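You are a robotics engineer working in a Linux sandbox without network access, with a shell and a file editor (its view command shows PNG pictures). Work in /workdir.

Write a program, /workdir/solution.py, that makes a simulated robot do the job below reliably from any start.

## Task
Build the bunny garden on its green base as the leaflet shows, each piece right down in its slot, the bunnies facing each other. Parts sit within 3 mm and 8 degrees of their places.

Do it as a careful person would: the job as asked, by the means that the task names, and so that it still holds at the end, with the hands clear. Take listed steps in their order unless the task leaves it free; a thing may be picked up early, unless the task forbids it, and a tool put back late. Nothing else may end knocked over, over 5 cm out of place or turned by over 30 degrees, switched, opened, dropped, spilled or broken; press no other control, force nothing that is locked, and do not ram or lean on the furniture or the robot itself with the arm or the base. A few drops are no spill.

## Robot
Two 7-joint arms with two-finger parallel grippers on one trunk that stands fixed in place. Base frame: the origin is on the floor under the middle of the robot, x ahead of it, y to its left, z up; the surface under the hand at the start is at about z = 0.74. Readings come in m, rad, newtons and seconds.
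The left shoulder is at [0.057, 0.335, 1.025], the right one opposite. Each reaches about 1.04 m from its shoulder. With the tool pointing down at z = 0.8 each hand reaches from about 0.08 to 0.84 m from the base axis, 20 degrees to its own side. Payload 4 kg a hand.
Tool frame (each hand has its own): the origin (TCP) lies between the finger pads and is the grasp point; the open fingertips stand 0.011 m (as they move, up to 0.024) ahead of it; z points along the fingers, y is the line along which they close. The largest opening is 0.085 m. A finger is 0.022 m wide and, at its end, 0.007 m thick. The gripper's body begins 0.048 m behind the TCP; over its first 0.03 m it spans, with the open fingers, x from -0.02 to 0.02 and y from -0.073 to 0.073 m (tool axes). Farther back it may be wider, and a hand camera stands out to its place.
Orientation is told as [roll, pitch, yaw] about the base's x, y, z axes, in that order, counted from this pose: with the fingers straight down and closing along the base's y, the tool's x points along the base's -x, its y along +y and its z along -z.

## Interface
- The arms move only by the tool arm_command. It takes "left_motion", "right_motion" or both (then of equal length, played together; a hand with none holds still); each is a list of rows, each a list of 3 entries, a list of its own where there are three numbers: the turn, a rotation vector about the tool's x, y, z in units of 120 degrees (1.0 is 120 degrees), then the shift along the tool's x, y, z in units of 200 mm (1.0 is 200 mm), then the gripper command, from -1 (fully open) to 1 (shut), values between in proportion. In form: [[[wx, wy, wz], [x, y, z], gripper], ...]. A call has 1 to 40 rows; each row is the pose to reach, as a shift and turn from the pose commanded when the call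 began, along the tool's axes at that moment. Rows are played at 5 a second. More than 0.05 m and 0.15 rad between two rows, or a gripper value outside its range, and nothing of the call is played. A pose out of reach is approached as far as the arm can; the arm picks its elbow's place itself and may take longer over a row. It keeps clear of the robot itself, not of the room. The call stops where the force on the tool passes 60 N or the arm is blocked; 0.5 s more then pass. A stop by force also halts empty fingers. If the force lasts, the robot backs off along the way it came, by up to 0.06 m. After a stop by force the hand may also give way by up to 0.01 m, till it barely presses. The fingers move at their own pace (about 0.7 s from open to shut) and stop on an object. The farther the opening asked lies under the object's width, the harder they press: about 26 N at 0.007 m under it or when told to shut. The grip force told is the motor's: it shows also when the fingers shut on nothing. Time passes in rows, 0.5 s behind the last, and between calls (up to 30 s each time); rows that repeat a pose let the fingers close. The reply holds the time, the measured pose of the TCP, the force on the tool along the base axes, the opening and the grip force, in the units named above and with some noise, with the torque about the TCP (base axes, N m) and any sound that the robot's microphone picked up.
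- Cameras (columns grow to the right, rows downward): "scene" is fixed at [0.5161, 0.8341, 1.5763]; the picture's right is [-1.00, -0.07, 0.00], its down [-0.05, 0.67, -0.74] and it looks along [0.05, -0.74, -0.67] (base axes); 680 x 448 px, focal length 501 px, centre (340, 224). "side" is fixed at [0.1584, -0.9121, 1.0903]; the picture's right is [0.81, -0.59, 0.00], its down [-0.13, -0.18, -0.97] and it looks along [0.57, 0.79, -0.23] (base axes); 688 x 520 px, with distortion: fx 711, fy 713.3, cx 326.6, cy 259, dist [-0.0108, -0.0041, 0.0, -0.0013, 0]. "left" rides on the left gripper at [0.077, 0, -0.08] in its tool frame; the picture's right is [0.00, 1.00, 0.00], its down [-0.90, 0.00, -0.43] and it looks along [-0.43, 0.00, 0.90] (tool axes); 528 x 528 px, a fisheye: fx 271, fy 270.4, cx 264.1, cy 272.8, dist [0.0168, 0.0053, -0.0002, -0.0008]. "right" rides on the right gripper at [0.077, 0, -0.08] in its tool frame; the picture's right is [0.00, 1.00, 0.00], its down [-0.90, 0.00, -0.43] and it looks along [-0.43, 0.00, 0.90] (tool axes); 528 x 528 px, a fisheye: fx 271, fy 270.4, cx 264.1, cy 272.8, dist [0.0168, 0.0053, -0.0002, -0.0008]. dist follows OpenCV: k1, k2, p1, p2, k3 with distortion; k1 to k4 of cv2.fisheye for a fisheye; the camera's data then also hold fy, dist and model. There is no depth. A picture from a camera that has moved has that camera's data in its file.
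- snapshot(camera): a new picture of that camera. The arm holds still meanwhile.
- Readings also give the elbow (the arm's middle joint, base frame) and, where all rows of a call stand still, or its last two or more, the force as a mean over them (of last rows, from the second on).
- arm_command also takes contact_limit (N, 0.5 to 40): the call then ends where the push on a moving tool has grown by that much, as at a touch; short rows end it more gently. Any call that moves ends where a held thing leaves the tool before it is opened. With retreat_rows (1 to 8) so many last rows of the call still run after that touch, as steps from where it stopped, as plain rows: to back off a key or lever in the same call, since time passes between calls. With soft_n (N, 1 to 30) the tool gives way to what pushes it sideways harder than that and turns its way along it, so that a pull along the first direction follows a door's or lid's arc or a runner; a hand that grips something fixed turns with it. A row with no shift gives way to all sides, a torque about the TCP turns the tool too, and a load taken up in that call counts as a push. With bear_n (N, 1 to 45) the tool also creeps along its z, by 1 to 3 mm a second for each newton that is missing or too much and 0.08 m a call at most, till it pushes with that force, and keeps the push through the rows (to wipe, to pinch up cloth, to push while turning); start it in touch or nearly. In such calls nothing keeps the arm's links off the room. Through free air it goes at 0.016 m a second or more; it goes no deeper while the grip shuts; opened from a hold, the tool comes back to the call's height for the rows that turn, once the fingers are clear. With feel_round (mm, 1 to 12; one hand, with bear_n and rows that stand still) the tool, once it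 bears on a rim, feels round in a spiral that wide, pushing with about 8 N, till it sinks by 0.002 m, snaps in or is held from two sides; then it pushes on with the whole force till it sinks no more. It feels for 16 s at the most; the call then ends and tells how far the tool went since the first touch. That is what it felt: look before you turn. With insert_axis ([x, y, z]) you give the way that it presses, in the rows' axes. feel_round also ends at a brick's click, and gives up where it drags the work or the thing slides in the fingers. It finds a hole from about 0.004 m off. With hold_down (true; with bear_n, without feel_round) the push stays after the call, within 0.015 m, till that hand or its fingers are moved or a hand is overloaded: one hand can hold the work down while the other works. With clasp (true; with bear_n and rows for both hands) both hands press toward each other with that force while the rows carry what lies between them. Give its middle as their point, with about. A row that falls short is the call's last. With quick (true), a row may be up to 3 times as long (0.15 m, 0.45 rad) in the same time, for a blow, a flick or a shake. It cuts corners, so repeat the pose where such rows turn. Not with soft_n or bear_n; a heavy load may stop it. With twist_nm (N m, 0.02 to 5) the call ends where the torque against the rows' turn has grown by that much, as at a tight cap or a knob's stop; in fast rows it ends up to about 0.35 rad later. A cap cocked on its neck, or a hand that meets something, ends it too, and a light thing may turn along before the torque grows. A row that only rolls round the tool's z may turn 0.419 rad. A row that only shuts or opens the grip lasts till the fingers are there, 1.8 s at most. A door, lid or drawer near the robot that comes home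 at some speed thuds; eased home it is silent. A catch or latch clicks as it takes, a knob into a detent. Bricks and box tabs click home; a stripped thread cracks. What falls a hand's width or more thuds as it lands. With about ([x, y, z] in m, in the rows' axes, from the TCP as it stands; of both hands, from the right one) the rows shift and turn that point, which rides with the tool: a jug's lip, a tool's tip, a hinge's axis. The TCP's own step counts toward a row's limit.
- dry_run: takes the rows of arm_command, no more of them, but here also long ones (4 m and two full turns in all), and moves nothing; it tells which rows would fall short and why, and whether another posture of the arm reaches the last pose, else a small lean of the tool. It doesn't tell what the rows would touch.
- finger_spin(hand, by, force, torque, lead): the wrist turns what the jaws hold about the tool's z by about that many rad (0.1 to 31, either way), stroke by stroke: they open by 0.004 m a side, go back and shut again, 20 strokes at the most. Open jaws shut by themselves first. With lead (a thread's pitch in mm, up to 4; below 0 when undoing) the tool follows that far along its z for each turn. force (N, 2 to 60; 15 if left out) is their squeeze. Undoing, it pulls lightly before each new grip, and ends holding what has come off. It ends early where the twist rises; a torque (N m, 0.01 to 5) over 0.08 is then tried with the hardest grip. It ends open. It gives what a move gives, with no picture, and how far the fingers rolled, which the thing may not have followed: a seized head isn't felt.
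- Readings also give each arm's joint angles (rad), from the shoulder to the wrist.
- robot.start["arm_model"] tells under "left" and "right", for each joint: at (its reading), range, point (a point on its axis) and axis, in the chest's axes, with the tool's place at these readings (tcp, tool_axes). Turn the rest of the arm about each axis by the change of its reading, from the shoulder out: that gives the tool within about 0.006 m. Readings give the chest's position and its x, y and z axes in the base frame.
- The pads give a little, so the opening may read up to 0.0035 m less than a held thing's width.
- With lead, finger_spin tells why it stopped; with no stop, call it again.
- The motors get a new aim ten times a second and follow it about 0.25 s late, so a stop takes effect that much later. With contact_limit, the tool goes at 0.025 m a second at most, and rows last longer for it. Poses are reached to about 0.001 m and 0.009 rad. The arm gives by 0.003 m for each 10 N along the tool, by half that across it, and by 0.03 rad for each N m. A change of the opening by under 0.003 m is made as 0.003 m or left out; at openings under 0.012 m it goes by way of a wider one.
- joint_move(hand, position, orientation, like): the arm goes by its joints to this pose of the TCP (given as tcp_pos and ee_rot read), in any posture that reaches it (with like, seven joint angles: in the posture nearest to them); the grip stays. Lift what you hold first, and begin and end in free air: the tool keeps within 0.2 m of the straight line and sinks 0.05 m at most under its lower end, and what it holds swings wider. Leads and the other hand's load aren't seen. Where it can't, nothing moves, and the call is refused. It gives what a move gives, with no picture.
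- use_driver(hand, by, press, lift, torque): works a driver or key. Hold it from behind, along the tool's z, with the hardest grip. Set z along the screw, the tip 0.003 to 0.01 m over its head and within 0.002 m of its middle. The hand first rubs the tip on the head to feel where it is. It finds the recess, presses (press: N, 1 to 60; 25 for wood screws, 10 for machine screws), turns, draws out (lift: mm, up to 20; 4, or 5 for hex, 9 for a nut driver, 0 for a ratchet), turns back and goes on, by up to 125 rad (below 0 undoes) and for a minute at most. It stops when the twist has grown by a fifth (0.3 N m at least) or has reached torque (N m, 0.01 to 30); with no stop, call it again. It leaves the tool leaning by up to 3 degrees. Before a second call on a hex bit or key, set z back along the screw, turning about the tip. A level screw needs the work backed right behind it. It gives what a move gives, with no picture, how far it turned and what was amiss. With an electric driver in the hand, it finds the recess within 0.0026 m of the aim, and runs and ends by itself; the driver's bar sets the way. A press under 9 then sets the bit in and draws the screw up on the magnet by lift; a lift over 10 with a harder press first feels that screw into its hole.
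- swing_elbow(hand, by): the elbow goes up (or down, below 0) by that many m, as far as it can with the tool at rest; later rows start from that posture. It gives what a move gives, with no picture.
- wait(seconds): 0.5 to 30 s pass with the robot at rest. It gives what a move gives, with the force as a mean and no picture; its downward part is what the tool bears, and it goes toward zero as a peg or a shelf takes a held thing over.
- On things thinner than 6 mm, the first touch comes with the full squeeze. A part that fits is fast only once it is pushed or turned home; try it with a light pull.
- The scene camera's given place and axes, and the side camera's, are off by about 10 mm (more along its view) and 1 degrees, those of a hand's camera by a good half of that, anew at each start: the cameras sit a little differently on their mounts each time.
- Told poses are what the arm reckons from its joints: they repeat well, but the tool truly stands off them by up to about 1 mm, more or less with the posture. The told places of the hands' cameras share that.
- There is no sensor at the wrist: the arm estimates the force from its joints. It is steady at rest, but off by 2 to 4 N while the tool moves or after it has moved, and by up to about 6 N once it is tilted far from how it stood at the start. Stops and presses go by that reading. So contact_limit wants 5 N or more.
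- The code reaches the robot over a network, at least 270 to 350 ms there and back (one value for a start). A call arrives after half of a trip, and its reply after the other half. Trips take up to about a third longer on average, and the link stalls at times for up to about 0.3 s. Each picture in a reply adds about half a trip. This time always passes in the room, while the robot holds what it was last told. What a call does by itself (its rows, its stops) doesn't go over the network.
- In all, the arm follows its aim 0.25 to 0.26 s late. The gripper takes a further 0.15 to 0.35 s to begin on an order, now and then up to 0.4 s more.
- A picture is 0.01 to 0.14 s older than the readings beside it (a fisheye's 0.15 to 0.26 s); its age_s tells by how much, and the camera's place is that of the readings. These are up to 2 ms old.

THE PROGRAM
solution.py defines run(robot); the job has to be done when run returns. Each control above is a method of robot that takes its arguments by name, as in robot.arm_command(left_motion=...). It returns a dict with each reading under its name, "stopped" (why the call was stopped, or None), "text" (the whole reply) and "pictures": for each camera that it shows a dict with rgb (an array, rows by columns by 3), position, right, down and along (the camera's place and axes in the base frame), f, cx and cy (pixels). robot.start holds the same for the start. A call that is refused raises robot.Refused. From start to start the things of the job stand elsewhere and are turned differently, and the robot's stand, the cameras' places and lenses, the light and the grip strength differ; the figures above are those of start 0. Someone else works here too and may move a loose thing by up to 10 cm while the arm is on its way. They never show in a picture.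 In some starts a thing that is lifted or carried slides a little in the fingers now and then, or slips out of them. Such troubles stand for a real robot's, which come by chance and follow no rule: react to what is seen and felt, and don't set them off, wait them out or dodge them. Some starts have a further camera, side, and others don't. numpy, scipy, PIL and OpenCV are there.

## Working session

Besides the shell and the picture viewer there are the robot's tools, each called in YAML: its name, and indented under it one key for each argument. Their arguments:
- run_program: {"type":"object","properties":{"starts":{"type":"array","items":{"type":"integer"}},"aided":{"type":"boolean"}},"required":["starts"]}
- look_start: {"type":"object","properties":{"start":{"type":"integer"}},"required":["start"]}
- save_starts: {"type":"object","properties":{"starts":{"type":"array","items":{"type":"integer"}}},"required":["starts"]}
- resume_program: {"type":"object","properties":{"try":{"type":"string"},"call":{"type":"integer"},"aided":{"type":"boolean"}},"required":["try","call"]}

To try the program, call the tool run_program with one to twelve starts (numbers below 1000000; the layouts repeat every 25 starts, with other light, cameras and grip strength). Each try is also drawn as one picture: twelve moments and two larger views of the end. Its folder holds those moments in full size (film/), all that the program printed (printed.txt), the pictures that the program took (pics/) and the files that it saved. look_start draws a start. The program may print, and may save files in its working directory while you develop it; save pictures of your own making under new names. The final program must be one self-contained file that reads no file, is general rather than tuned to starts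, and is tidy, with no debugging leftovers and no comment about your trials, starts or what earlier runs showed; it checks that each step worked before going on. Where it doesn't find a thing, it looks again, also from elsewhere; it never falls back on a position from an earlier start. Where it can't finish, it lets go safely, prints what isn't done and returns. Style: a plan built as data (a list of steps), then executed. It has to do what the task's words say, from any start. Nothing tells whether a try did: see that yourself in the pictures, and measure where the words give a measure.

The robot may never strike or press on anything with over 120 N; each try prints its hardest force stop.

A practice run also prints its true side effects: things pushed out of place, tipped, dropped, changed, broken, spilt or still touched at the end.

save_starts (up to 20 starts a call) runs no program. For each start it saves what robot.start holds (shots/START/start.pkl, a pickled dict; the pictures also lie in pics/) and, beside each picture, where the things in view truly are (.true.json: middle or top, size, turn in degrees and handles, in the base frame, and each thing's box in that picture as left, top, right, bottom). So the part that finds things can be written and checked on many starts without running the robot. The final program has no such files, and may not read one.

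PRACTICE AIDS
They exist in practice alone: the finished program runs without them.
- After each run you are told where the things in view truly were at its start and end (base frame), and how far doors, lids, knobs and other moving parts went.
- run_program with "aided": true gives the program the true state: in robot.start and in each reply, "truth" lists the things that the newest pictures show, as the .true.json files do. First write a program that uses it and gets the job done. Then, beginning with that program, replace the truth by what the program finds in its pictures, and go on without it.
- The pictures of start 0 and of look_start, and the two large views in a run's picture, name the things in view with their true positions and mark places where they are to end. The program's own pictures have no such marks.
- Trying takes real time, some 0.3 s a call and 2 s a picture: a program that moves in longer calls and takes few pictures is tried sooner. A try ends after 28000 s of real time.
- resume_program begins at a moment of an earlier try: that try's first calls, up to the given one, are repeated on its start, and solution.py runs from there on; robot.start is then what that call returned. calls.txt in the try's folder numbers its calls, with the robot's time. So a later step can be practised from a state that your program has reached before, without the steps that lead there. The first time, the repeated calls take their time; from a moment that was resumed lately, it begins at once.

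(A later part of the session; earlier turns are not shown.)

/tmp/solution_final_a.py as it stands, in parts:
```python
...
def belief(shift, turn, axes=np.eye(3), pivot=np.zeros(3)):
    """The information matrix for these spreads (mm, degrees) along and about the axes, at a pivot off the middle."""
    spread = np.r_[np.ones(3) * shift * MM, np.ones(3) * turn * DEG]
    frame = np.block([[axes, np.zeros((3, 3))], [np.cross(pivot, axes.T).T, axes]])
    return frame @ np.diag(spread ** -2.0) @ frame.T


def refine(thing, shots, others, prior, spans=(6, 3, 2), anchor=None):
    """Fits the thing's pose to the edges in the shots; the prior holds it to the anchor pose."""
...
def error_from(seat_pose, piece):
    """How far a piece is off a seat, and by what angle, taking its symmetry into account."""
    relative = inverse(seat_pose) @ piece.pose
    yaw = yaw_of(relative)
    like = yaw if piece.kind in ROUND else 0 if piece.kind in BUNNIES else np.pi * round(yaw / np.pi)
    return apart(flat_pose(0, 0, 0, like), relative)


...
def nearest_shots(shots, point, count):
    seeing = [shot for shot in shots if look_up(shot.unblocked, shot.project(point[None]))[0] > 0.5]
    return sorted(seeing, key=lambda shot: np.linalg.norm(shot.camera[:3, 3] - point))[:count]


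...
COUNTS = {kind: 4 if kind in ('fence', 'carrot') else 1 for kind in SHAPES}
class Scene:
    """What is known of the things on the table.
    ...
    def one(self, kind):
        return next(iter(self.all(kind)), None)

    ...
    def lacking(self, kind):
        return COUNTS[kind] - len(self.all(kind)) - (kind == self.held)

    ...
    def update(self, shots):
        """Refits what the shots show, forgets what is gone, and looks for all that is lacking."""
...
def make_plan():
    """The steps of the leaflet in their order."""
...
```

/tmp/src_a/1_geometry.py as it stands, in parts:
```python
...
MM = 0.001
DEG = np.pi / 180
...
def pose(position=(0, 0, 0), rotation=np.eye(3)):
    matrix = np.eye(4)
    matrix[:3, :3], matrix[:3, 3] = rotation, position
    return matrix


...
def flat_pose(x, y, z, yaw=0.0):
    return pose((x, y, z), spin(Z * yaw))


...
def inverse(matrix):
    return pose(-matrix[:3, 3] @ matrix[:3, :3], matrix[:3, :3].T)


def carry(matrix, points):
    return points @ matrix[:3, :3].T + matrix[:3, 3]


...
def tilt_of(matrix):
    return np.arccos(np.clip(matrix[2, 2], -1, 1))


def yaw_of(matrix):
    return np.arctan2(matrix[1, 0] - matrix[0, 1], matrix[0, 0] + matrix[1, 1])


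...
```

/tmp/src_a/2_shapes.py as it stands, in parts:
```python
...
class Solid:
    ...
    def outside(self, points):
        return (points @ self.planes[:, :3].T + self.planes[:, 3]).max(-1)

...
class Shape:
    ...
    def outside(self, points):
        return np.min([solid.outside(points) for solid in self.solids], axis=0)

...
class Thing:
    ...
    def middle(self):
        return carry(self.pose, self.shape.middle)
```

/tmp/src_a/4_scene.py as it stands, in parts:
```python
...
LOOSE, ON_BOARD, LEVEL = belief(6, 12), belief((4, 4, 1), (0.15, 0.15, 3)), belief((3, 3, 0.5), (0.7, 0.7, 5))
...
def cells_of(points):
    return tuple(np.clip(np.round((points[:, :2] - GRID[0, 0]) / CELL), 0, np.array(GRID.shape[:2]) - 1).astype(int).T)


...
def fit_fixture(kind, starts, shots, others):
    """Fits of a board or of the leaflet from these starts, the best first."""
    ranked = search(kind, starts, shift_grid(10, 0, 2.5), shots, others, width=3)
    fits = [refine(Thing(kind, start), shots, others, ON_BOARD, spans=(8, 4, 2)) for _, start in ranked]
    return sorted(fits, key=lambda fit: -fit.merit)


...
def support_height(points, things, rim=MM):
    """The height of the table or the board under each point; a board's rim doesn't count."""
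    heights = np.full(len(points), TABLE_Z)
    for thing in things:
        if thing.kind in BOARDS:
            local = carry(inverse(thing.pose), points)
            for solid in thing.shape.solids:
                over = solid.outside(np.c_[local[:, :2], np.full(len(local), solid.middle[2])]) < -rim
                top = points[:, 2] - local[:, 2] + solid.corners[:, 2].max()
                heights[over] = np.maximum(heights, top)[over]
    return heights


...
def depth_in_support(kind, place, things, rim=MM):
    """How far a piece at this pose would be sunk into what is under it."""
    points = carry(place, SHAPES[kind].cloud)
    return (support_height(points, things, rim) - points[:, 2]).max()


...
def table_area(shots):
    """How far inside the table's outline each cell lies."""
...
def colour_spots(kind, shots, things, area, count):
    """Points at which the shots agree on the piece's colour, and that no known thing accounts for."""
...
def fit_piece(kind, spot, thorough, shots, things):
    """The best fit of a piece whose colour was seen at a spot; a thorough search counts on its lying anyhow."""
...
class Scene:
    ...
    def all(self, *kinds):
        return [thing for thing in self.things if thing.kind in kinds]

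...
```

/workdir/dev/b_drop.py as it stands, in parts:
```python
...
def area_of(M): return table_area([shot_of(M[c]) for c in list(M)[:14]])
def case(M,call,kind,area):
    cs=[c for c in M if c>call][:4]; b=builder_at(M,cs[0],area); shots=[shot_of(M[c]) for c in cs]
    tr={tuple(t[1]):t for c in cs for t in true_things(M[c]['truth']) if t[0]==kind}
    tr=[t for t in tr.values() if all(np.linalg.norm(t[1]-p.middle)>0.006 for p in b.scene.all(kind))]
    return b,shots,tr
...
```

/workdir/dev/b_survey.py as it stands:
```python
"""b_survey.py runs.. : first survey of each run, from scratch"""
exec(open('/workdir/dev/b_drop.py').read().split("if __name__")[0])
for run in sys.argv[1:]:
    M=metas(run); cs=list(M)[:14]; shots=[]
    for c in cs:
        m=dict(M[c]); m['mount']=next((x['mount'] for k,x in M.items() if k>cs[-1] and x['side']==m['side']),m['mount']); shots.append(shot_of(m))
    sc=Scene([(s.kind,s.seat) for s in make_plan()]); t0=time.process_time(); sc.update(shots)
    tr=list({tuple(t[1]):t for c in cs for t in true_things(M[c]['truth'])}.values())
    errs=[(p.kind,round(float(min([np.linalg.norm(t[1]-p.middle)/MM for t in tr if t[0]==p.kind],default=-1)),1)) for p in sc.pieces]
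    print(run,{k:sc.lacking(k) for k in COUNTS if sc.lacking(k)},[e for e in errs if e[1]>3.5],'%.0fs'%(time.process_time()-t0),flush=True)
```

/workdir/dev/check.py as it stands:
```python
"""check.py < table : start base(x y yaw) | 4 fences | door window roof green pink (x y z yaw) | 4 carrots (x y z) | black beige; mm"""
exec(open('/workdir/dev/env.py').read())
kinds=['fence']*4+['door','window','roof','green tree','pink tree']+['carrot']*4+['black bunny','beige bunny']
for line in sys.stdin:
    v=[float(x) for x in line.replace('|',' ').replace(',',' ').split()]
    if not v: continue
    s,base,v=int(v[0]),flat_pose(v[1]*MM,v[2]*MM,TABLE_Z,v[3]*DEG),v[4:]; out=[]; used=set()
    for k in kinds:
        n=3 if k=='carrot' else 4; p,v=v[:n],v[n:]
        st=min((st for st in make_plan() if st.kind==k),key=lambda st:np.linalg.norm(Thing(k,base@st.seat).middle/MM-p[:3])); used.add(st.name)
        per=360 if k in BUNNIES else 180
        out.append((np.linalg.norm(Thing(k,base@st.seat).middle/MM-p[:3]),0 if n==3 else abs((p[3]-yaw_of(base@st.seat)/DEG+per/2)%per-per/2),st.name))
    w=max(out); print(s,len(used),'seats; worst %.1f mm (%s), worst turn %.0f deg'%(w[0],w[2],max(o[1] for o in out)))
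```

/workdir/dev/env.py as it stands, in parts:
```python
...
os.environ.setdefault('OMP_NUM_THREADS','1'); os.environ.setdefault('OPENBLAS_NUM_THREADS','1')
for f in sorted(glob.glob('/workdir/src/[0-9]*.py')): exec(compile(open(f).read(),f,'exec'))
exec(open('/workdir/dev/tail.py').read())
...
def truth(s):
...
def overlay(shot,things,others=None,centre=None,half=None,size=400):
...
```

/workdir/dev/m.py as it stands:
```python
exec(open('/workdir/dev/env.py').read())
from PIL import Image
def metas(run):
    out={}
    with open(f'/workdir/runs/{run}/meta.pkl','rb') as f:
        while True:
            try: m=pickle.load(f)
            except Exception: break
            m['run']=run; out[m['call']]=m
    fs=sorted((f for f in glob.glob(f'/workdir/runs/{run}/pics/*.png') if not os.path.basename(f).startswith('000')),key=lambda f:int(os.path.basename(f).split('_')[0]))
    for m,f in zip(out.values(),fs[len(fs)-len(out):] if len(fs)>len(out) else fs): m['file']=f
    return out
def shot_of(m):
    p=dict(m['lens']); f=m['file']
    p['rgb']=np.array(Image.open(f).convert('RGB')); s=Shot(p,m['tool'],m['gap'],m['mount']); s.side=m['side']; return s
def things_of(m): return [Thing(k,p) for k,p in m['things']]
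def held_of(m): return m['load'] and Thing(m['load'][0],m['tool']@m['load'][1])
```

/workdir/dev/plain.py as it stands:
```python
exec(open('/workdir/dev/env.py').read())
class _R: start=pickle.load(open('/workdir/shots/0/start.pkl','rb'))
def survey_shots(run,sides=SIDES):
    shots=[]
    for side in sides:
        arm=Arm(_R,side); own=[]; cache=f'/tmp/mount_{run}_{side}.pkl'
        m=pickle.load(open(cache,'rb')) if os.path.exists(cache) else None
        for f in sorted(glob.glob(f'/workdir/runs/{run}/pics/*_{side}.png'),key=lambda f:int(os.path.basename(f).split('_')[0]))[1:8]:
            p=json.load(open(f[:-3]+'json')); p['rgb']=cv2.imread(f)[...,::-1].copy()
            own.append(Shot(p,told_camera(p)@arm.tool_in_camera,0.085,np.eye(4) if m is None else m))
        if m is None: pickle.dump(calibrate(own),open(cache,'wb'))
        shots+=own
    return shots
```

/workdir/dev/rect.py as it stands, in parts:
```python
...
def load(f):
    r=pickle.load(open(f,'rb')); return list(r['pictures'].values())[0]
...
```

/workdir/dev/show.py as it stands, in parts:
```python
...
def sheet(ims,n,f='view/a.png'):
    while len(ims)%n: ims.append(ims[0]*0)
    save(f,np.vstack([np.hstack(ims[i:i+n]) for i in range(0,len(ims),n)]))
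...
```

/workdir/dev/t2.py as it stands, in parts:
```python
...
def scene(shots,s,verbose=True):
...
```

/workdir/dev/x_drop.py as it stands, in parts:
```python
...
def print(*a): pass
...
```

```bash
cd /workdir && cat > /tmp/dbg.py <<'E'
exec(open('dev/plain.py').read())
shots=survey_shots('028_start108')
for t in 'ab':
    th=[Thing(k,p) for k,p in pickle.load(open(f'/tmp/things_028_start108_{t}.pkl','rb'))]
    b,=[x for x in th if x.kind=='beige bunny']; oth=[x for x in th if x is not b]
    print(t,'sunk',depth_in_support(b.kind,b.pose,oth,5*MM)/MM,[x.pose[:3,3] for x in th if x.kind=='tray'])
area=table_area(shots)
_bf=best_fit
def best_fit(kind,starts,shots,others):
    for s in starts:
        f=_bf(kind,[s],shots,others); print('   ',Thing(kind,f.pose).middle,'yaw %.0f tilt %.0f sunk %.1f sup %.2f len %.0f merit %.2f'%(yaw_of(f.pose)/DEG,tilt_of(f.pose)/DEG,depth_in_support(kind,f.pose,others,5*MM)/MM,f.support,f.length,f.merit))
    print(); return _bf(kind,starts,shots,others)
for spot in colour_spots('beige bunny',shots,oth,area,4):
    print(spot); f=fit_piece('beige bunny',spot,True,shots,oth); print(Thing('beige bunny',f.pose).middle,f.support)
E
python /tmp/dbg.py
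```

```text
a sunk 1.3264472296650176 [array([ 0.634, -0.301,  0.74 ])]
b sunk -9.009322974310118 [array([ 0.634, -0.301,  0.74 ])]
[ 0.7   -0.232  0.782]
    [ 0.705 -0.237  0.775] yaw -44 tilt 0 sunk -9.0 sup 0.38 len 391 merit 0.30
    [ 0.705 -0.24   0.77 ] yaw -52 tilt 5 sunk -2.0 sup 0.45 len 293 merit 0.34
    [ 0.703 -0.237  0.766] yaw 134 tilt 3 sunk 1.3 sup 0.43 len 261 merit 0.31
    [ 0.705 -0.238  0.775] yaw -74 tilt 0 sunk -9.0 sup 0.30 len 386 merit 0.24
    [ 0.704 -0.236  0.767] yaw 122 tilt 4 sunk -0.1 sup 0.39 len 283 merit 0.29
    [ 0.705 -0.236  0.775] yaw -34 tilt 0 sunk -9.1 sup 0.41 len 417 merit 0.33

    [ 0.704 -0.237  0.775] yaw -44 tilt 0 sunk -9.0 sup 0.37 len 391 merit 0.30
    [ 0.708 -0.235  0.773] yaw -18 tilt 12 sunk -2.4 sup 0.35 len 344 merit 0.27
    [ 0.705 -0.239  0.773] yaw -39 tilt 24 sunk 0.1 sup 0.36 len 348 merit 0.28
    [ 0.713 -0.237  0.765] yaw -1 tilt 13 sunk 4.4 sup 0.35 len 317 merit 0.26
    [ 0.705 -0.232  0.775] yaw -7 tilt 0 sunk -9.0 sup 0.30 len 406 merit 0.24
    [ 0.712 -0.236  0.768] yaw -11 tilt 14 sunk 2.0 sup 0.37 len 287 merit 0.27
    [ 0.704 -0.235  0.762] yaw -139 tilt 41 sunk 9.9 sup 0.01 len 405 merit 0.00

    [ 0.704 -0.237  0.775] yaw -44 tilt 0 sunk -9.0 sup 0.37 len 391 merit 0.30
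    [ 0.703 -0.238  0.765] yaw 133 tilt 2 sunk 1.6 sup 0.42 len 277 merit 0.31
    [ 0.703 -0.248  0.767] yaw 165 tilt 173 sunk -1.0 sup 0.31 len 415 merit 0.25
    [ 0.703 -0.252  0.767] yaw -77 tilt 164 sunk -2.4 sup 0.27 len 388 merit 0.21

[ 0.704 -0.237  0.775] 0.37358759378151885
[ 0.428 -0.328  0.77 ]
    [ 0.418 -0.34   0.756] yaw 40 tilt 76 sunk 4.4 sup 0.15 len 480 merit 0.13
    [ 0.421 -0.336  0.761] yaw 85 tilt 95 sunk 1.0 sup 0.22 len 423 merit 0.18
    [ 0.42  -0.326  0.761] yaw -40 tilt 79 sunk -2.5 sup 0.16 len 402 merit 0.13
    [ 0.42  -0.325  0.756] yaw 73 tilt 108 sunk 1.5 sup 0.19 len 396 merit 0.15
    [ 0.418 -0.333  0.754] yaw -104 tilt 98 sunk 7.2 sup 0.10 len 452 merit 0.08
    [ 0.417 -0.336  0.751] yaw -73 tilt 96 sunk 10.2 sup 0.00 len 470 merit 0.00

    [ 0.42  -0.337  0.759] yaw 79 tilt 91 sunk 3.9 sup 0.24 len 437 merit 0.19
    [ 0.416 -0.336  0.75 ] yaw 74 tilt 94 sunk 12.4 sup 0.00 len 452 merit 0.00
    [ 0.403 -0.336  0.732] yaw 172 tilt 146 sunk 28.0 sup 0.00 len 366 merit 0.00
    [ 0.415 -0.331  0.747] yaw 83 tilt 43 sunk 23.4 sup 0.00 len 420 merit 0.00
    [ 0.418 -0.34   0.754] yaw 78 tilt 78 sunk 13.7 sup 0.00 len 444 merit 0.00
    [ 0.395 -0.332  0.737] yaw -62 tilt 129 sunk 21.5 sup 0.00 len 399 merit 0.00
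    [ 0.402 -0.324  0.727] yaw 38 tilt 154 sunk 35.7 sup 0.00 len 426 merit 0.00

    [ 0.42  -0.338  0.757] yaw 77 tilt 90 sunk 6.1 sup 0.15 len 461 merit 0.12
    [ 0.417 -0.336  0.752] yaw -111 tilt 94 sunk 9.8 sup 0.01 len 436 merit 0.01
    [ 0.418 -0.333  0.756] yaw -66 tilt 91 sunk 7.2 sup 0.07 len 380 merit 0.05
    [ 0.415 -0.333  0.757] yaw 124 tilt 88 sunk 6.4 sup 0.06 len 363 merit 0.04

[ 0.42  -0.338  0.757] 0.15194223592914663
[ 0.668 -0.112  0.758]
    [ 0.665 -0.107  0.778] yaw -32 tilt 9 sunk 11.9 sup 0.40 len 378 merit 0.32
    [ 0.668 -0.107  0.786] yaw 147 tilt 0 sunk 0.1 sup 0.08 len 641 merit 0.07
    [ 0.668 -0.107  0.786] yaw -32 tilt 0 sunk 0.1 sup 0.18 len 612 merit 0.15
    [ 0.666 -0.106  0.778] yaw 148 tilt 7 sunk 10.6 sup 0.18 len 384 merit 0.14
    [ 0.665 -0.108  0.777] yaw -55 tilt 6 sunk 11.7 sup 0.11 len 367 merit 0.09
    [ 0.669 -0.104  0.786] yaw -9 tilt 0 sunk -0.0 sup 0.16 len 647 merit 0.14

    [ 0.665 -0.107  0.776] yaw -33 tilt 11 sunk 13.5 sup 0.31 len 387 merit 0.25
    [ 0.677 -0.112  0.727] yaw 166 tilt 162 sunk 58.1 sup 0.00 len 0 merit 0.00
    [ 0.671 -0.108  0.732] yaw 71 tilt 173 sunk 54.4 sup 0.00 len 0 merit 0.00
    [ 0.678 -0.12   0.733] yaw 111 tilt 140 sunk 49.1 sup 0.00 len 138 merit 0.00
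    [ 0.676 -0.111  0.728] yaw -18 tilt 164 sunk 56.8 sup 0.00 len 0 merit 0.00
    [ 0.674 -0.12   0.728] yaw 104 tilt 162 sunk 57.6 sup 0.00 len 0 merit 0.00
    [ 0.671 -0.102  0.732] yaw 159 tilt 168 sunk 54.3 sup 0.00 len 0 merit 0.00

    [ 0.665 -0.108  0.773] yaw -33 tilt 13 sunk 17.6 sup 0.09 len 412 merit 0.07
    [ 0.666 -0.109  0.768] yaw 149 tilt 16 sunk 23.2 sup 0.00 len 415 merit 0.00
    [ 0.669 -0.107  0.739] yaw 100 tilt 177 sunk 47.4 sup 0.00 len 104 merit 0.00
    [ 0.671 -0.109  0.731] yaw 137 tilt 176 sunk 54.9 sup 0.00 len 0 merit 0.00

[ 0.665 -0.108  0.773] 0.09090005401128401
[ 0.436 -0.12   0.794]
    [ 0.426 -0.125  0.766] yaw -25 tilt 65 sunk -0.7 sup 0.10 len 580 merit 0.09
    [ 0.43  -0.132  0.763] yaw 98 tilt 71 sunk -0.8 sup 0.10 len 522 merit 0.08
    [ 0.426 -0.132  0.749] yaw 18 tilt 103 sunk 2.3 sup 0.10 len 665 merit 0.09
    [ 0.431 -0.124  0.753] yaw 75 tilt 105 sunk 5.5 sup 0.08 len 548 merit 0.07
    [ 0.432 -0.126  0.764] yaw -42 tilt 71 sunk -1.3 sup 0.10 len 562 merit 0.08
    [ 0.43  -0.128  0.761] yaw 139 tilt 71 sunk 1.1 sup 0.09 len 565 merit 0.08

    [ 0.426 -0.125  0.767] yaw -26 tilt 65 sunk -1.0 sup 0.10 len 568 merit 0.09
    [ 0.428 -0.154  0.75 ] yaw 9 tilt 155 sunk 12.9 sup 0.00 len 491 merit 0.00
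    [ 0.429 -0.149  0.752] yaw -39 tilt 137 sunk 8.4 sup 0.05 len 567 merit 0.04
    [ 0.426 -0.149  0.756] yaw 47 tilt 175 sunk 9.5 sup 0.01 len 531 merit 0.01
    [ 0.425 -0.142  0.748] yaw 73 tilt 170 sunk 17.6 sup 0.00 len 597 merit 0.00
    [ 0.43  -0.137  0.773] yaw -75 tilt 35 sunk 1.0 sup 0.06 len 539 merit 0.05
    [ 0.416 -0.134  0.757] yaw -61 tilt 49 sunk 17.4 sup 0.00 len 588 merit 0.00

    [ 0.426 -0.125  0.767] yaw -27 tilt 65 sunk -0.4 sup 0.10 len 574 merit 0.09
    [ 0.422 -0.133  0.761] yaw 153 tilt 62 sunk 5.1 sup 0.08 len 525 merit 0.06
    [ 0.425 -0.131  0.755] yaw -167 tilt 115 sunk -0.5 sup 0.08 len 603 merit 0.07
    [ 0.422 -0.124  0.772] yaw -25 tilt 107 sunk -21.7 sup 0.06 len 621 merit 0.05

[ 0.426 -0.125  0.767] 0.10370812378531218
```

```bash
cd /workdir && grep -n "support_height(\|depth_in_support(" src/*.py; cat dev/b_drop.py; ls runs
```

```text
src/4_scene.py:133:def support_height(points, things, rim=MM):
src/4_scene.py:147:    return support_height(point[None], [thing for thing in things if thing.kind == 'base'])[0] > TABLE_Z
src/4_scene.py:150:def depth_in_support(kind, place, things, rim=MM):
src/4_scene.py:153:    return (support_height(points, things, rim) - points[:, 2]).max()
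src/4_scene.py:229:        sunk = depth_in_support(kind, fit.pose, others, 5 * MM) - SLOT_DEPTH * holed
src/4_scene.py:235:            rise = depth_in_support(kind, level, others)
src/4_scene.py:248:    starts = [shifted(start, depth_in_support(kind, start, others) * Z) for start in starts]
src/4_scene.py:393:            if support_height(piece.pose[None, :3, 3], [board])[0] > TABLE_Z:
src/5_planner.py:239:    return max((support_height(tips, things) - tips[:, 2]).max() + 0.8 * MM, 0)
src/5_planner.py:539:    points[:, 2] = support_height(points, things)
src/5_planner.py:543:        room[support_height(points + np.r_[step, 0], things) != points[:, 2]] = 0
"""b_drop.py [-p] [-k kind] runs.. : re-finds (and plans for) each dropped piece from the look after the drop"""
exec(open('/workdir/dev/m.py').read())
import re
def events(run):
    out=[]
    for l in open(f'/workdir/runs/{run}/log.txt'):
        m=re.search(r'MISHAP .* the (.*) (was dropped|slipped out)',l)
        if m: out.append((int(l.split()[0]),m.group(1)))
    return out
def builder_at(M,c,area):
    b=Builder.__new__(Builder); b.plan=make_plan(); b.scene=Scene([(s.kind,s.seat) for s in b.plan]); b.scene.things=things_of(M[c]); b.scene.area=area; b.moves=Counter(); b.errands=[]
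    return b
def area_of(M): return table_area([shot_of(M[c]) for c in list(M)[:14]])
def case(M,call,kind,area):
    cs=[c for c in M if c>call][:4]; b=builder_at(M,cs[0],area); shots=[shot_of(M[c]) for c in cs]
    tr={tuple(t[1]):t for c in cs for t in true_things(M[c]['truth']) if t[0]==kind}
    tr=[t for t in tr.values() if all(np.linalg.norm(t[1]-p.middle)>0.006 for p in b.scene.all(kind))]
    return b,shots,tr
if __name__=='__main__':
  args=sys.argv[1:]; only=args[args.index('-k')+1] if '-k' in args else ''
  for run in [a for a in args if a[0]=='0']:
    M=metas(run); area=area_of(M)
    for call,kind in events(run):
        if only not in kind or not [c for c in M if c>call]: continue
        b,shots,tr=case(M,call,kind,area); old=list(b.scene.things); t0=time.process_time(); b.scene.update(shots); dt=time.process_time()-t0
        new=[p for p in b.scene.all(kind) if p not in old]; txt=''
        for p in new:
            f=refine(p,shots,b.scene.things,belief(.3,.3),spans=(2,)); e=min([np.linalg.norm(t[1]-p.middle)/MM for t in tr],default=-1)
            txt+=' found t%.0f s%.2f e%.0f'%(tilt_of(p.pose)/DEG,f.support,e)+(' BAD' if e>3.5 else '')
        where=[(next((x.kind for x in b.scene.all('base','rack','tray') if support_height(t[1][None],[x])[0]>TABLE_Z),'table'),round((t[1][2]-TABLE_Z)/MM),int(t[3])) for t in tr]
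        pickle.dump(([(t.kind,t.pose) for t in b.scene.things],area,[b.scene.things.index(p) for p in new]),open(f'/tmp/case_{run}_{call}.pkl','wb'))
        print(run[:3]+run[9:],call,kind,where,txt or 'NONE','%.0fs'%dt,flush=True)
002_start1
004_start1
005_start1
006_start1
007_start1
008_start2
008_start3
008_start5
009_start3
009_start4
010_start5
011_start3
011_start4
011_start5
011_start9
012_start3
012_start4
012_start5
012_start9
013_start9
014_start9
015_start0
015_start1
015_start11
015_start2
015_start20
015_start23
016_start2
016_start23
017_start10
017_start20
017_start6
017_start7
017_start8
018_start1
018_start12
018_start13
018_start14
018_start15
018_start2
018_start6
018_start8
019_start16
019_start17
019_start18
019_start19
019_start21
019_start22
020_start25
020_start31
020_start32
020_start35
020_start36
020_start39
020_start45
020_start49
021_start25
021_start27
021_start28
021_start29
021_start30
021_start31
021_start32
021_start34
022_start26
022_start33
022_start34
022_start37
022_start38
022_start40
022_start41
022_start42
023_start59
023_start60
023_start61
023_start64
023_start67
023_start68
023_start69
023_start71
023_start72
023_start73
024_start59
025_start59
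026_start59
027_start59
027_start67
027_start69
027_start71
028_start100
028_start101
028_start102
028_start103
028_start104
028_start105
028_start106
028_start107
028_start108
028_start109
```

```bash
cd /workdir
cat > dev/b_all.py <<'E'
"""b_all.py runs.. : first survey of each run against the truth of its layout"""
exec(open('/workdir/dev/plain.py').read())
for run in sys.argv[1:]:
    s=int(run.split('start')[1]); shots=survey_shots(run)
    sc=Scene([(x.kind,x.seat) for x in make_plan()]); sc.update(shots); tr=truth(s); bad=[]
    for p in sc.pieces:
        c=[t for t in tr if t.kind==p.kind]
        if not c: continue
        t=min(c,key=lambda t:np.linalg.norm(t.middle-p.middle)); e=np.linalg.norm(t.middle-p.middle)/MM
        a=error_from(t.pose,p)[1]/DEG if t.tilt==0 else 0
        if e>3 or a>6: bad.append((p.kind,round(e,1).item(),round(a)))
    b=sc.one('beige bunny')
    sup=refine(b,nearest_shots(shots,b.middle,4),sc.things,belief(.3,.3),spans=(2,)).support if b else 0
    print(run,{k:sc.lacking(k) for k in COUNTS if sc.lacking(k)},bad,'beige %.2f'%sup,flush=True)
E
python dev/b_drop.py $(cd runs; ls -d 021* 022* 027*) > /tmp/drop_old.txt 2>&1 &
python dev/b_all.py $(cd runs; ls -d 028* 023*) > /tmp/all_old.txt 2>&1 &
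wait; cat /tmp/drop_old.txt /tmp/all_old.txt
```

```text
02125 143 green tree [('rack', 59, 0)]  found t0 s0.72 e1 2s
02131 366 fence [('table', 18, 95)]  found t95 s0.64 e1 14s
02131 415 fence [('rack', 35, 5)]  found t5 s0.57 e1 12s
02134 261 beige bunny [('table', 26, 0)]  found t0 s0.70 e0 4s
02134 807 carrot [('table', 9, 90)]  found t90 s0.54 e1 5s
02233 366 fence [('rack', 36, 6)]  found t6 s0.60 e1 7s
02234 94 roof [('tray', 32, 6)]  found t6 s0.77 e1 4s
023_start59 {} [] beige 0.66
023_start60 {} [('black bunny', 0.8, 6)] beige 0.53
023_start61 {} [] beige 0.61
023_start64 {} [] beige 0.63
023_start67 {} [] beige 0.48
023_start68 {} [] beige 0.59
023_start69 {} [] beige 0.51
023_start71 {} [] beige 0.67
023_start72 {} [] beige 0.53
023_start73 {} [] beige 0.63
028_start100 {} [] beige 0.70
028_start101 {} [] beige 0.52
028_start102 {} [] beige 0.59
028_start103 {} [] beige 0.55
028_start104 {} [] beige 0.63
028_start105 {} [] beige 0.59
028_start106 {} [] beige 0.57
028_start107 {} [] beige 0.58
028_start108 {} [] beige 0.37
028_start109 {} [] beige 0.68
```

```bash
cd /workdir && cp -r src /tmp/src_b && sed -i "s#glob.glob('/workdir/src/\[0-9\]\*.py')#glob.glob(os.environ.get('SRC','/workdir/src')+'/[0-9]*.py')#" dev/env.py && python - <<'E'
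p='src/4_scene.py'; s=open(p).read()
a="""                over = solid.outside(np.c_[local[:, :2], np.full(len(local), solid.middle[2])]) < -rim
"""
b="""                sides = solid.planes[np.abs(solid.planes[:, 2]) < 0.5]
                over = (local @ sides[:, :3].T + sides[:, 3]).max(1) < -rim
"""
assert s.count(a)==1
open(p,'w').write(s.replace(a,b))
E
sed -n 530,550p src/5_planner.py; sed -n 232,241p src/5_planner.py
python dev/b_drop.py $(cd runs; ls -d 019* 020* 021* 022* 027*) > /tmp/drop_new.txt 2>&1 &
python dev/b_all.py $(cd runs; ls -d 028* 023*) > /tmp/all_new.txt 2>&1 &
wait; cat /tmp/drop_new.txt /tmp/all_new.txt
```

```text
            meeting = contact and self.meeting(side, grasp, limit - grasp.cost - contact.cost)
            if meeting:
                best, limit = Transfer(side, piece, grasp, contact), grasp.cost + contact.cost + meeting[0] - 1
        return best


def free_spots(things, area, count):
    """Points on the table or the tray with room all round, within easy reach."""
    points, inside = np.insert(GRID[area > 0.06][::7], 2, TABLE_Z, axis=1), area[area > 0.06][::7]
    points[:, 2] = support_height(points, things)
    taken = np.vstack([carry(thing.pose, thing.shape.cloud) for thing in things if thing.kind != 'tray'])
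    room = cKDTree(taken[:, :2]).query(points[:, :2])[0]
    for step in circle(0, 0, 0.035, 8):
        room[support_height(points + np.r_[step, 0], things) != points[:, 2]] = 0
    costs = np.hypot(points[:, 0] - 0.6, 0.5 * (np.abs(points[:, 1]) - 0.15))
    costs += 4 * np.maximum(0.08 - room, 0) + np.maximum(0.14 - inside, 0)
    chosen = []
    for point in points[room > 0.04][np.argsort(costs[room > 0.04])]:
        if len(chosen) < count and all(np.linalg.norm(point - other) > 0.09 for other in chosen):
            chosen.append(point)
    return chosen
def seat_goals(kind, place):
    return leanings(place, 4 if kind in FLAT and kind != 'pink tree' else 0)


def fingers_rise(tool, width, things):
    """How much higher a tool has to stay so that its fingertips don't touch down."""
    tips = carry(tool, hand_shape(round(width / MM)).corners[:32])
    return max((support_height(tips, things) - tips[:, 2]).max() + 0.8 * MM, 0)


01916 134 green tree [('base', 67, 0)]  found t0 s0.73 e1 2s
01916 215 black bunny [('tray', 35, 0)]  found t0 s0.70 e1 5s
01916 234 black bunny [('base', 46, 0)]  found t0 s0.59 e0 7s
01916 292 beige bunny [('table', 26, 0)]  found t0 s0.69 e0 2s
01916 312 beige bunny [('table', 22, 70)]  found t69 s0.54 e1 5s
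01916 522 carrot [('table', -731, 90)] NONE 6s
01917 69 door [('table', 17, 85)]  found t85 s0.56 e0 4s
01917 157 roof [('tray', 36, 0)]  found t1 s0.77 e1 4s
01917 247 pink tree [('rack', 51, 57)]  found t58 s0.62 e2 15s
01917 585 black bunny [('tray', 20, 103)]  found t104 s0.71 e1 3s
01917 668 beige bunny [('base', 29, 81)]  found t83 s0.56 e1 4s
01917 688 beige bunny [('tray', 20, 103)]  found t103 s0.50 e0 4s
01917 847 fence [('base', 44, 6)]  found t6 s0.58 e1 8s
01917 899 fence [('rack', 31, 0)]  found t1 s0.54 e1 1s
01917 942 fence [('rack', 38, 0)]  found t0 s0.63 e1 17s
01917 995 carrot [('base', 40, 0)]  found t0 s0.59 e1 3s
01917 1019 carrot [('table', 10, 101)]  found t97 s0.73 e2 4s
01918 49 door [('base', 50, 0)]  found t0 s0.66 e1 1s
01918 69 window [('rack', 42, 0)]  found t0 s0.68 e1 2s
01918 88 window [('table', 18, 112)]  found t112 s0.70 e1 5s
01918 196 pink tree [('table', 3, 90)]  found t90 s0.60 e0 6s
01918 293 black bunny [('table', 15, 97)]  found t99 s0.56 e1 5s
01918 312 black bunny [('table', 15, 87)]  found t91 s0.60 e1 5s
01918 413 beige bunny [('tray', 35, 0)]  found t0 s0.45 e1 7s
01918 432 beige bunny [('tray', 35, 0)]  found t1 s0.45 e1 6s
01919 77 door [('base', 50, 0)]  found t0 s0.68 e0 1s
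01919 97 window [('table', 8, 97)]  found t97 s0.75 e1 4s
01919 192 green tree [('base', 67, 2)]  found t2 s0.69 e1 1s
01919 212 pink tree [('table', 3, 90)]  found t89 s0.55 e1 8s
01919 338 black bunny [('base', 40, 34)]  found t34 s0.48 e2 14s
01919 413 beige bunny [('tray', 20, 104)]  found t103 s0.37 e1 11s
01919 431 beige bunny [('tray', 20, 104)]  found t103 s0.47 e1 12s
01919 539 fence [('base', 39, 0)]  found t1 s0.54 e1 3s
01919 562 fence [('base', 44, 6)]  found t6 s0.68 e1 7s
01919 683 carrot [('base', 28, 87)]  found t87 s0.39 e1 8s
01921 64 window [('rack', 12, 90)]  found t90 s0.82 e1 5s
01921 244 black bunny [('table', 11, 103)]  found t104 s0.73 e2 5s
01921 268 black bunny [('table', 26, 0)]  found t0 s0.68 e2 3s
01921 322 beige bunny [('tray', 35, 0)]  found t0 s0.52 e1 8s
01921 496 carrot [('base', 29, 90)]  found t86 s0.57 e2 5s
01921 631 carrot [('table', 9, 90)]  found t90 s0.75 e1 3s
01922 156 pink tree [('rack', 21, 99)]  found t98 s0.53 e2 8s
01922 254 egg []  found t90 s0.66 e-1 3s
01922 323 black bunny [('base', 33, 83)]  found t85 s0.55 e1 6s
01922 431 beige bunny [('tray', 35, 0)]  found t0 s0.55 e0 5s
01922 453 beige bunny [('base', 32, 90)]  found t91 s0.53 e1 5s
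01922 561 beige bunny [('table', 26, 0)]  found t0 s0.67 e0 4s
01922 616 fence [('table', 59, 32)]  found t32 s0.72 e1 25s
01922 710 fence [('rack', 31, 0)]  found t0 s0.54 e1 1s
02031 340 beige bunny [('table', 11, 103)]  found t103 s0.56 e1 6s
02031 402 beige bunny [('table', 26, 0)]  found t0 s0.59 e0 3s
02032 399 beige bunny [('table', 11, 104)] NONE 10s
02049 96 roof [('tray', 36, 0)]  found t1 s0.71 e1 4s
02125 143 green tree [('rack', 59, 0)]  found t0 s0.72 e1 2s
02131 366 fence [('table', 18, 95)]  found t95 s0.64 e1 14s
02131 415 fence [('rack', 35, 5)]  found t5 s0.57 e1 12s
02134 261 beige bunny [('table', 26, 0)]  found t0 s0.70 e0 4s
02134 807 carrot [('table', 9, 90)]  found t90 s0.54 e1 5s
02233 366 fence [('rack', 36, 6)]  found t6 s0.60 e1 8s
02234 94 roof [('tray', 32, 6)]  found t6 s0.77 e1 4s
023_start59 {} [] beige 0.67
023_start60 {} [] beige 0.53
023_start61 {} [] beige 0.61
023_start64 {} [] beige 0.63
023_start67 {} [] beige 0.48
023_start68 {} [] beige 0.61
023_start69 {} [] beige 0.51
023_start71 {} [] beige 0.67
023_start72 {} [] beige 0.54
023_start73 {} [] beige 0.64
028_start100 {} [] beige 0.70
028_start101 {} [] beige 0.52
028_start102 {} [] beige 0.59
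028_start103 {} [] beige 0.55
028_start104 {} [] beige 0.62
028_start105 {} [] beige 0.59
028_start106 {} [] beige 0.57
028_start107 {} [] beige 0.58
028_start108 {} [] beige 0.37
028_start109 {} [] beige 0.67
```

```bash
cd /workdir && cat > /tmp/jit.py <<'E'
exec(open('dev/plain.py').read())
shots=survey_shots('028_start108')
th=[Thing(k,p) for k,p in pickle.load(open(f'/tmp/things_028_start108_b.pkl','rb'))]
oth=[x for x in th if x.kind!='beige bunny']; t,=[t for t in truth(8) if t.kind=='beige bunny']; r=np.random.default_rng(1); out=[]
for k in range(14):
    f=fit_piece('beige bunny',np.array([.7,-.232,.782])+r.normal(0,.002,3),True,shots,oth)
    d,a=error_from(t.pose,Thing(t.kind,f.pose)); out.append('%.0fmm/%.0f/%.2f'%(d/MM,a/DEG,f.support))
print(*out)
E
(SRC=/tmp/src_b python /tmp/jit.py | sed 's/^/old /'; SRC=/tmp/src_a python dev/b_drop.py 020_start32 | sed 's/^/old /') & (python /tmp/jit.py | sed 's/^/new /'); wait; grep -n "MISHAP\|egg" runs/022_start42/log.txt | cut -c1-160 | head -12; cat dev/m.py
```

```text
old 1mm/0/0.37 1mm/0/0.38 1mm/0/0.38 1mm/0/0.38 3mm/175/0.44 5mm/8/0.43 1mm/0/0.37 1mm/0/0.38 1mm/0/0.37 1mm/0/0.38 1mm/0/0.38 1mm/0/0.38 1mm/0/0.37 1mm/0/0.38
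new 1mm/0/0.37 1mm/0/0.38 1mm/0/0.38 1mm/0/0.38 1mm/0/0.39 1mm/0/0.38 1mm/0/0.37 1mm/0/0.38 1mm/0/0.37 1mm/0/0.38 1mm/0/0.38 1mm/0/0.38 1mm/0/0.37 1mm/0/0.38
old 02032 399 beige bunny [('table', 11, 104)] NONE 11s
6:  29    66 scene lacks {'egg': 1} seated ................
24:  59   143 scene lacks {'egg': 1} seated ................
42:  89   200 scene lacks {'egg': 1} seated ................
86: 146   309 scene lacks {'egg': 1} seated X...............
105: 176   369 scene lacks {'egg': 1} seated X...............
124: 206   428 scene lacks {'egg': 1} seated X...............
170: 267   567 scene lacks {'egg': 1} seated XX..............
188: 297   623 scene lacks {'egg': 1} seated XX..............
206: 327   679 scene lacks {'egg': 1} seated XX..............
298: 418   859 MISHAP egg no egg was found
299: 418   859 MISHAP egg no egg was found
300: 418   859 MISHAP egg no egg was found
exec(open('/workdir/dev/env.py').read())
from PIL import Image
def metas(run):
    out={}
    with open(f'/workdir/runs/{run}/meta.pkl','rb') as f:
        while True:
            try: m=pickle.load(f)
            except Exception: break
            m['run']=run; out[m['call']]=m
    fs=sorted((f for f in glob.glob(f'/workdir/runs/{run}/pics/*.png') if not os.path.basename(f).startswith('000')),key=lambda f:int(os.path.basename(f).split('_')[0]))
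    for m,f in zip(out.values(),fs[len(fs)-len(out):] if len(fs)>len(out) else fs): m['file']=f
    return out
def shot_of(m):
    p=dict(m['lens']); f=m['file']
    p['rgb']=np.array(Image.open(f).convert('RGB')); s=Shot(p,m['tool'],m['gap'],m['mount']); s.side=m['side']; return s
def things_of(m): return [Thing(k,p) for k,p in m['things']]
def held_of(m): return m['load'] and Thing(m['load'][0],m['tool']@m['load'][1])
```

```bash
cd /workdir && (python dev/b_survey.py 022_start42 022_start26 020_start31 020_start35 020_start49 021_start27 021_start28 022_start33 > /tmp/sv.txt 2>&1 &) ; python - <<'E'
exec(open('/workdir/dev/b_drop.py').read().split("if __name__")[0])
M=metas('020_start32'); area=area_of(M)
b,shots,tr=case(M,399,'beige bunny',area); print(tr, area[cells_of(tr[0][1][None])])
print([(p.kind,p.middle) for p in b.scene.all('beige bunny')])
sheet([overlay(s,[],None,tr[0][1],0.08,300) for s in shots],4,'/workdir/view/none32.png')
E
grep -n "MISHAP\|scene lacks" runs/020_start32/log.txt | cut -c1-150 | head -20; sleep 200; cat /tmp/sv.txt
```

```text
[('beige bunny', array([ 0.542, -0.417,  0.751]), -79.0, 104)] [0.144]
[('beige bunny', array([0.434, 0.089, 0.791]))]
3:  29    66 scene lacks {} seated .......X........
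11:  39   118 MISHAP door wall the beige bunny is not where it was
21:  48   134 scene lacks {} seated ................
109: 135   325 MISHAP green tree a hand met something on its way down
121: 148   352 scene lacks {} seated XXX.............
156: 197   479 MISHAP pink tree the roof is not where it was
166: 205   492 scene lacks {} seated XX.X............
254: 289   671 MISHAP black bunny the black bunny turned in the fingers
255: 291   676 MISHAP laying a piece down the black bunny turned in the fingers
261: 304   700 scene lacks {} seated XXXXXX..........
296: 350   801 MISHAP beige bunny the carrot is not where it was
308: 359   815 scene lacks {'carrot': 1} seated XXXXXXX.........
323: 388   870 scene lacks {} seated XXXXXXX.........
324: 388   870 MISHAP beige bunny no beige bunny was found
330: 396   888 scene lacks {} seated XXXXXXX.........
333: 399   907 MISHAP beige bunny the beige bunny slipped out of the fingers
348: 409   929 scene lacks {'beige bunny': 1} seated XXXXXXX.........
364: 439   990 scene lacks {} seated XXXXXXXX........
597: 654  1427 MISHAP carrot 2 the carrot does not go into its slot
610: 670  1470 scene lacks {} seated XXXXXXX.XXXXX...
022_start42 {'egg': 1} [] 19s
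022_start26 {} [] 16s
020_start31 {} [] 20s
020_start35 {} [] 15s
020_start49 {} [] 22s
021_start27 {} [] 21s
021_start28 {} [] 15s
022_start33 {} [] 20s
```

View /workdir/view/none32.png

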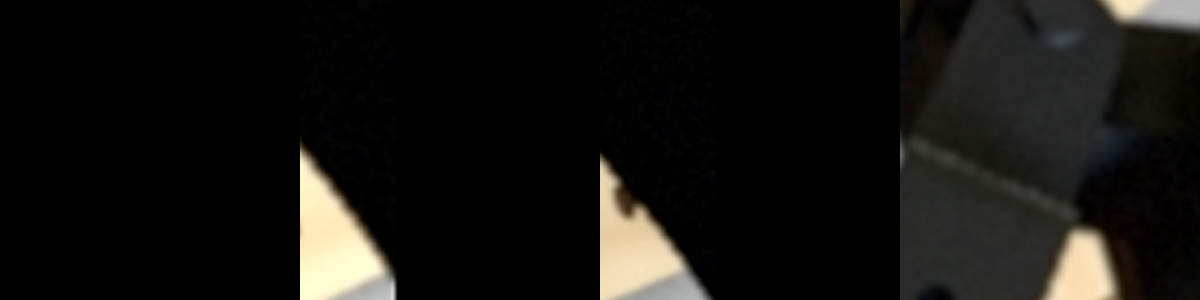

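```bash
cd /workdir && cat > /tmp/egg.py <<'E'
exec(open('/workdir/dev/plain.py').read())
shots=survey_shots('022_start42')
sc=Scene([(x.kind,x.seat) for x in make_plan()]); sc.update(shots)
pickle.dump([(t.kind,t.pose) for t in sc.things],open('/tmp/egg42.pkl','wb'))
E
SRC=/tmp/src_b python /tmp/egg.py; cat > /tmp/egg2.py <<'E'
exec(open('/workdir/dev/plain.py').read())
shots=survey_shots('022_start42'); th=[Thing(k,p) for k,p in pickle.load(open('/tmp/egg42.pkl','rb'))]
e,=[t for t in th if t.kind=='egg']; tray,=[t for t in th if t.kind=='tray']
print(e.middle,tilt_of(e.pose)/DEG,carry(inverse(tray.pose),e.middle)/MM, tray.pose[:3,3], yaw_of(tray.pose)/DEG)
for r in (1,3,5,7,9,12): print(r,depth_in_support('egg',e.pose,th,r*MM)/MM)
ns=nearest_shots(shots,e.middle,4)
print(refine(tray,shots,th,ON_BOARD).support,[ (f.support,f.length,f.pose[:3,3],yaw_of(f.pose)/DEG) for f in fit_fixture('tray',[tray.pose,tray.pose@flat_pose(0,0,0,np.pi/2)],shots,[t for t in th if t is not tray])])
sheet([overlay(s,[e,tray],th,e.middle,0.05,300) for s in ns]+[overlay(s,[e,tray],th,tray.middle,0.17,300) for s in ns],4,'/workdir/view/egg42.png')
E
python /tmp/egg2.py
```

```text
[ 0.765 -0.215  0.753] 88.1336564036939 [115.944  41.948  11.955] [ 0.649 -0.259  0.741] 1.0629394893138515
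1 8.810961836260732
3 8.810961836260732
5 8.810961836260732
7 8.810961836260732
9 8.810961836260732
12 8.810961836260732
0.4841566069961638 [(np.float64(0.7523934441310517), np.float64(4602.12901722399), array([ 0.639, -0.269,  0.74 ]), np.float64(91.03981808810781)), (np.float64(0.4853219034434616), np.float64(4645.42845089883), array([ 0.649, -0.259,  0.741]), np.float64(1.0592412072876682))]
```

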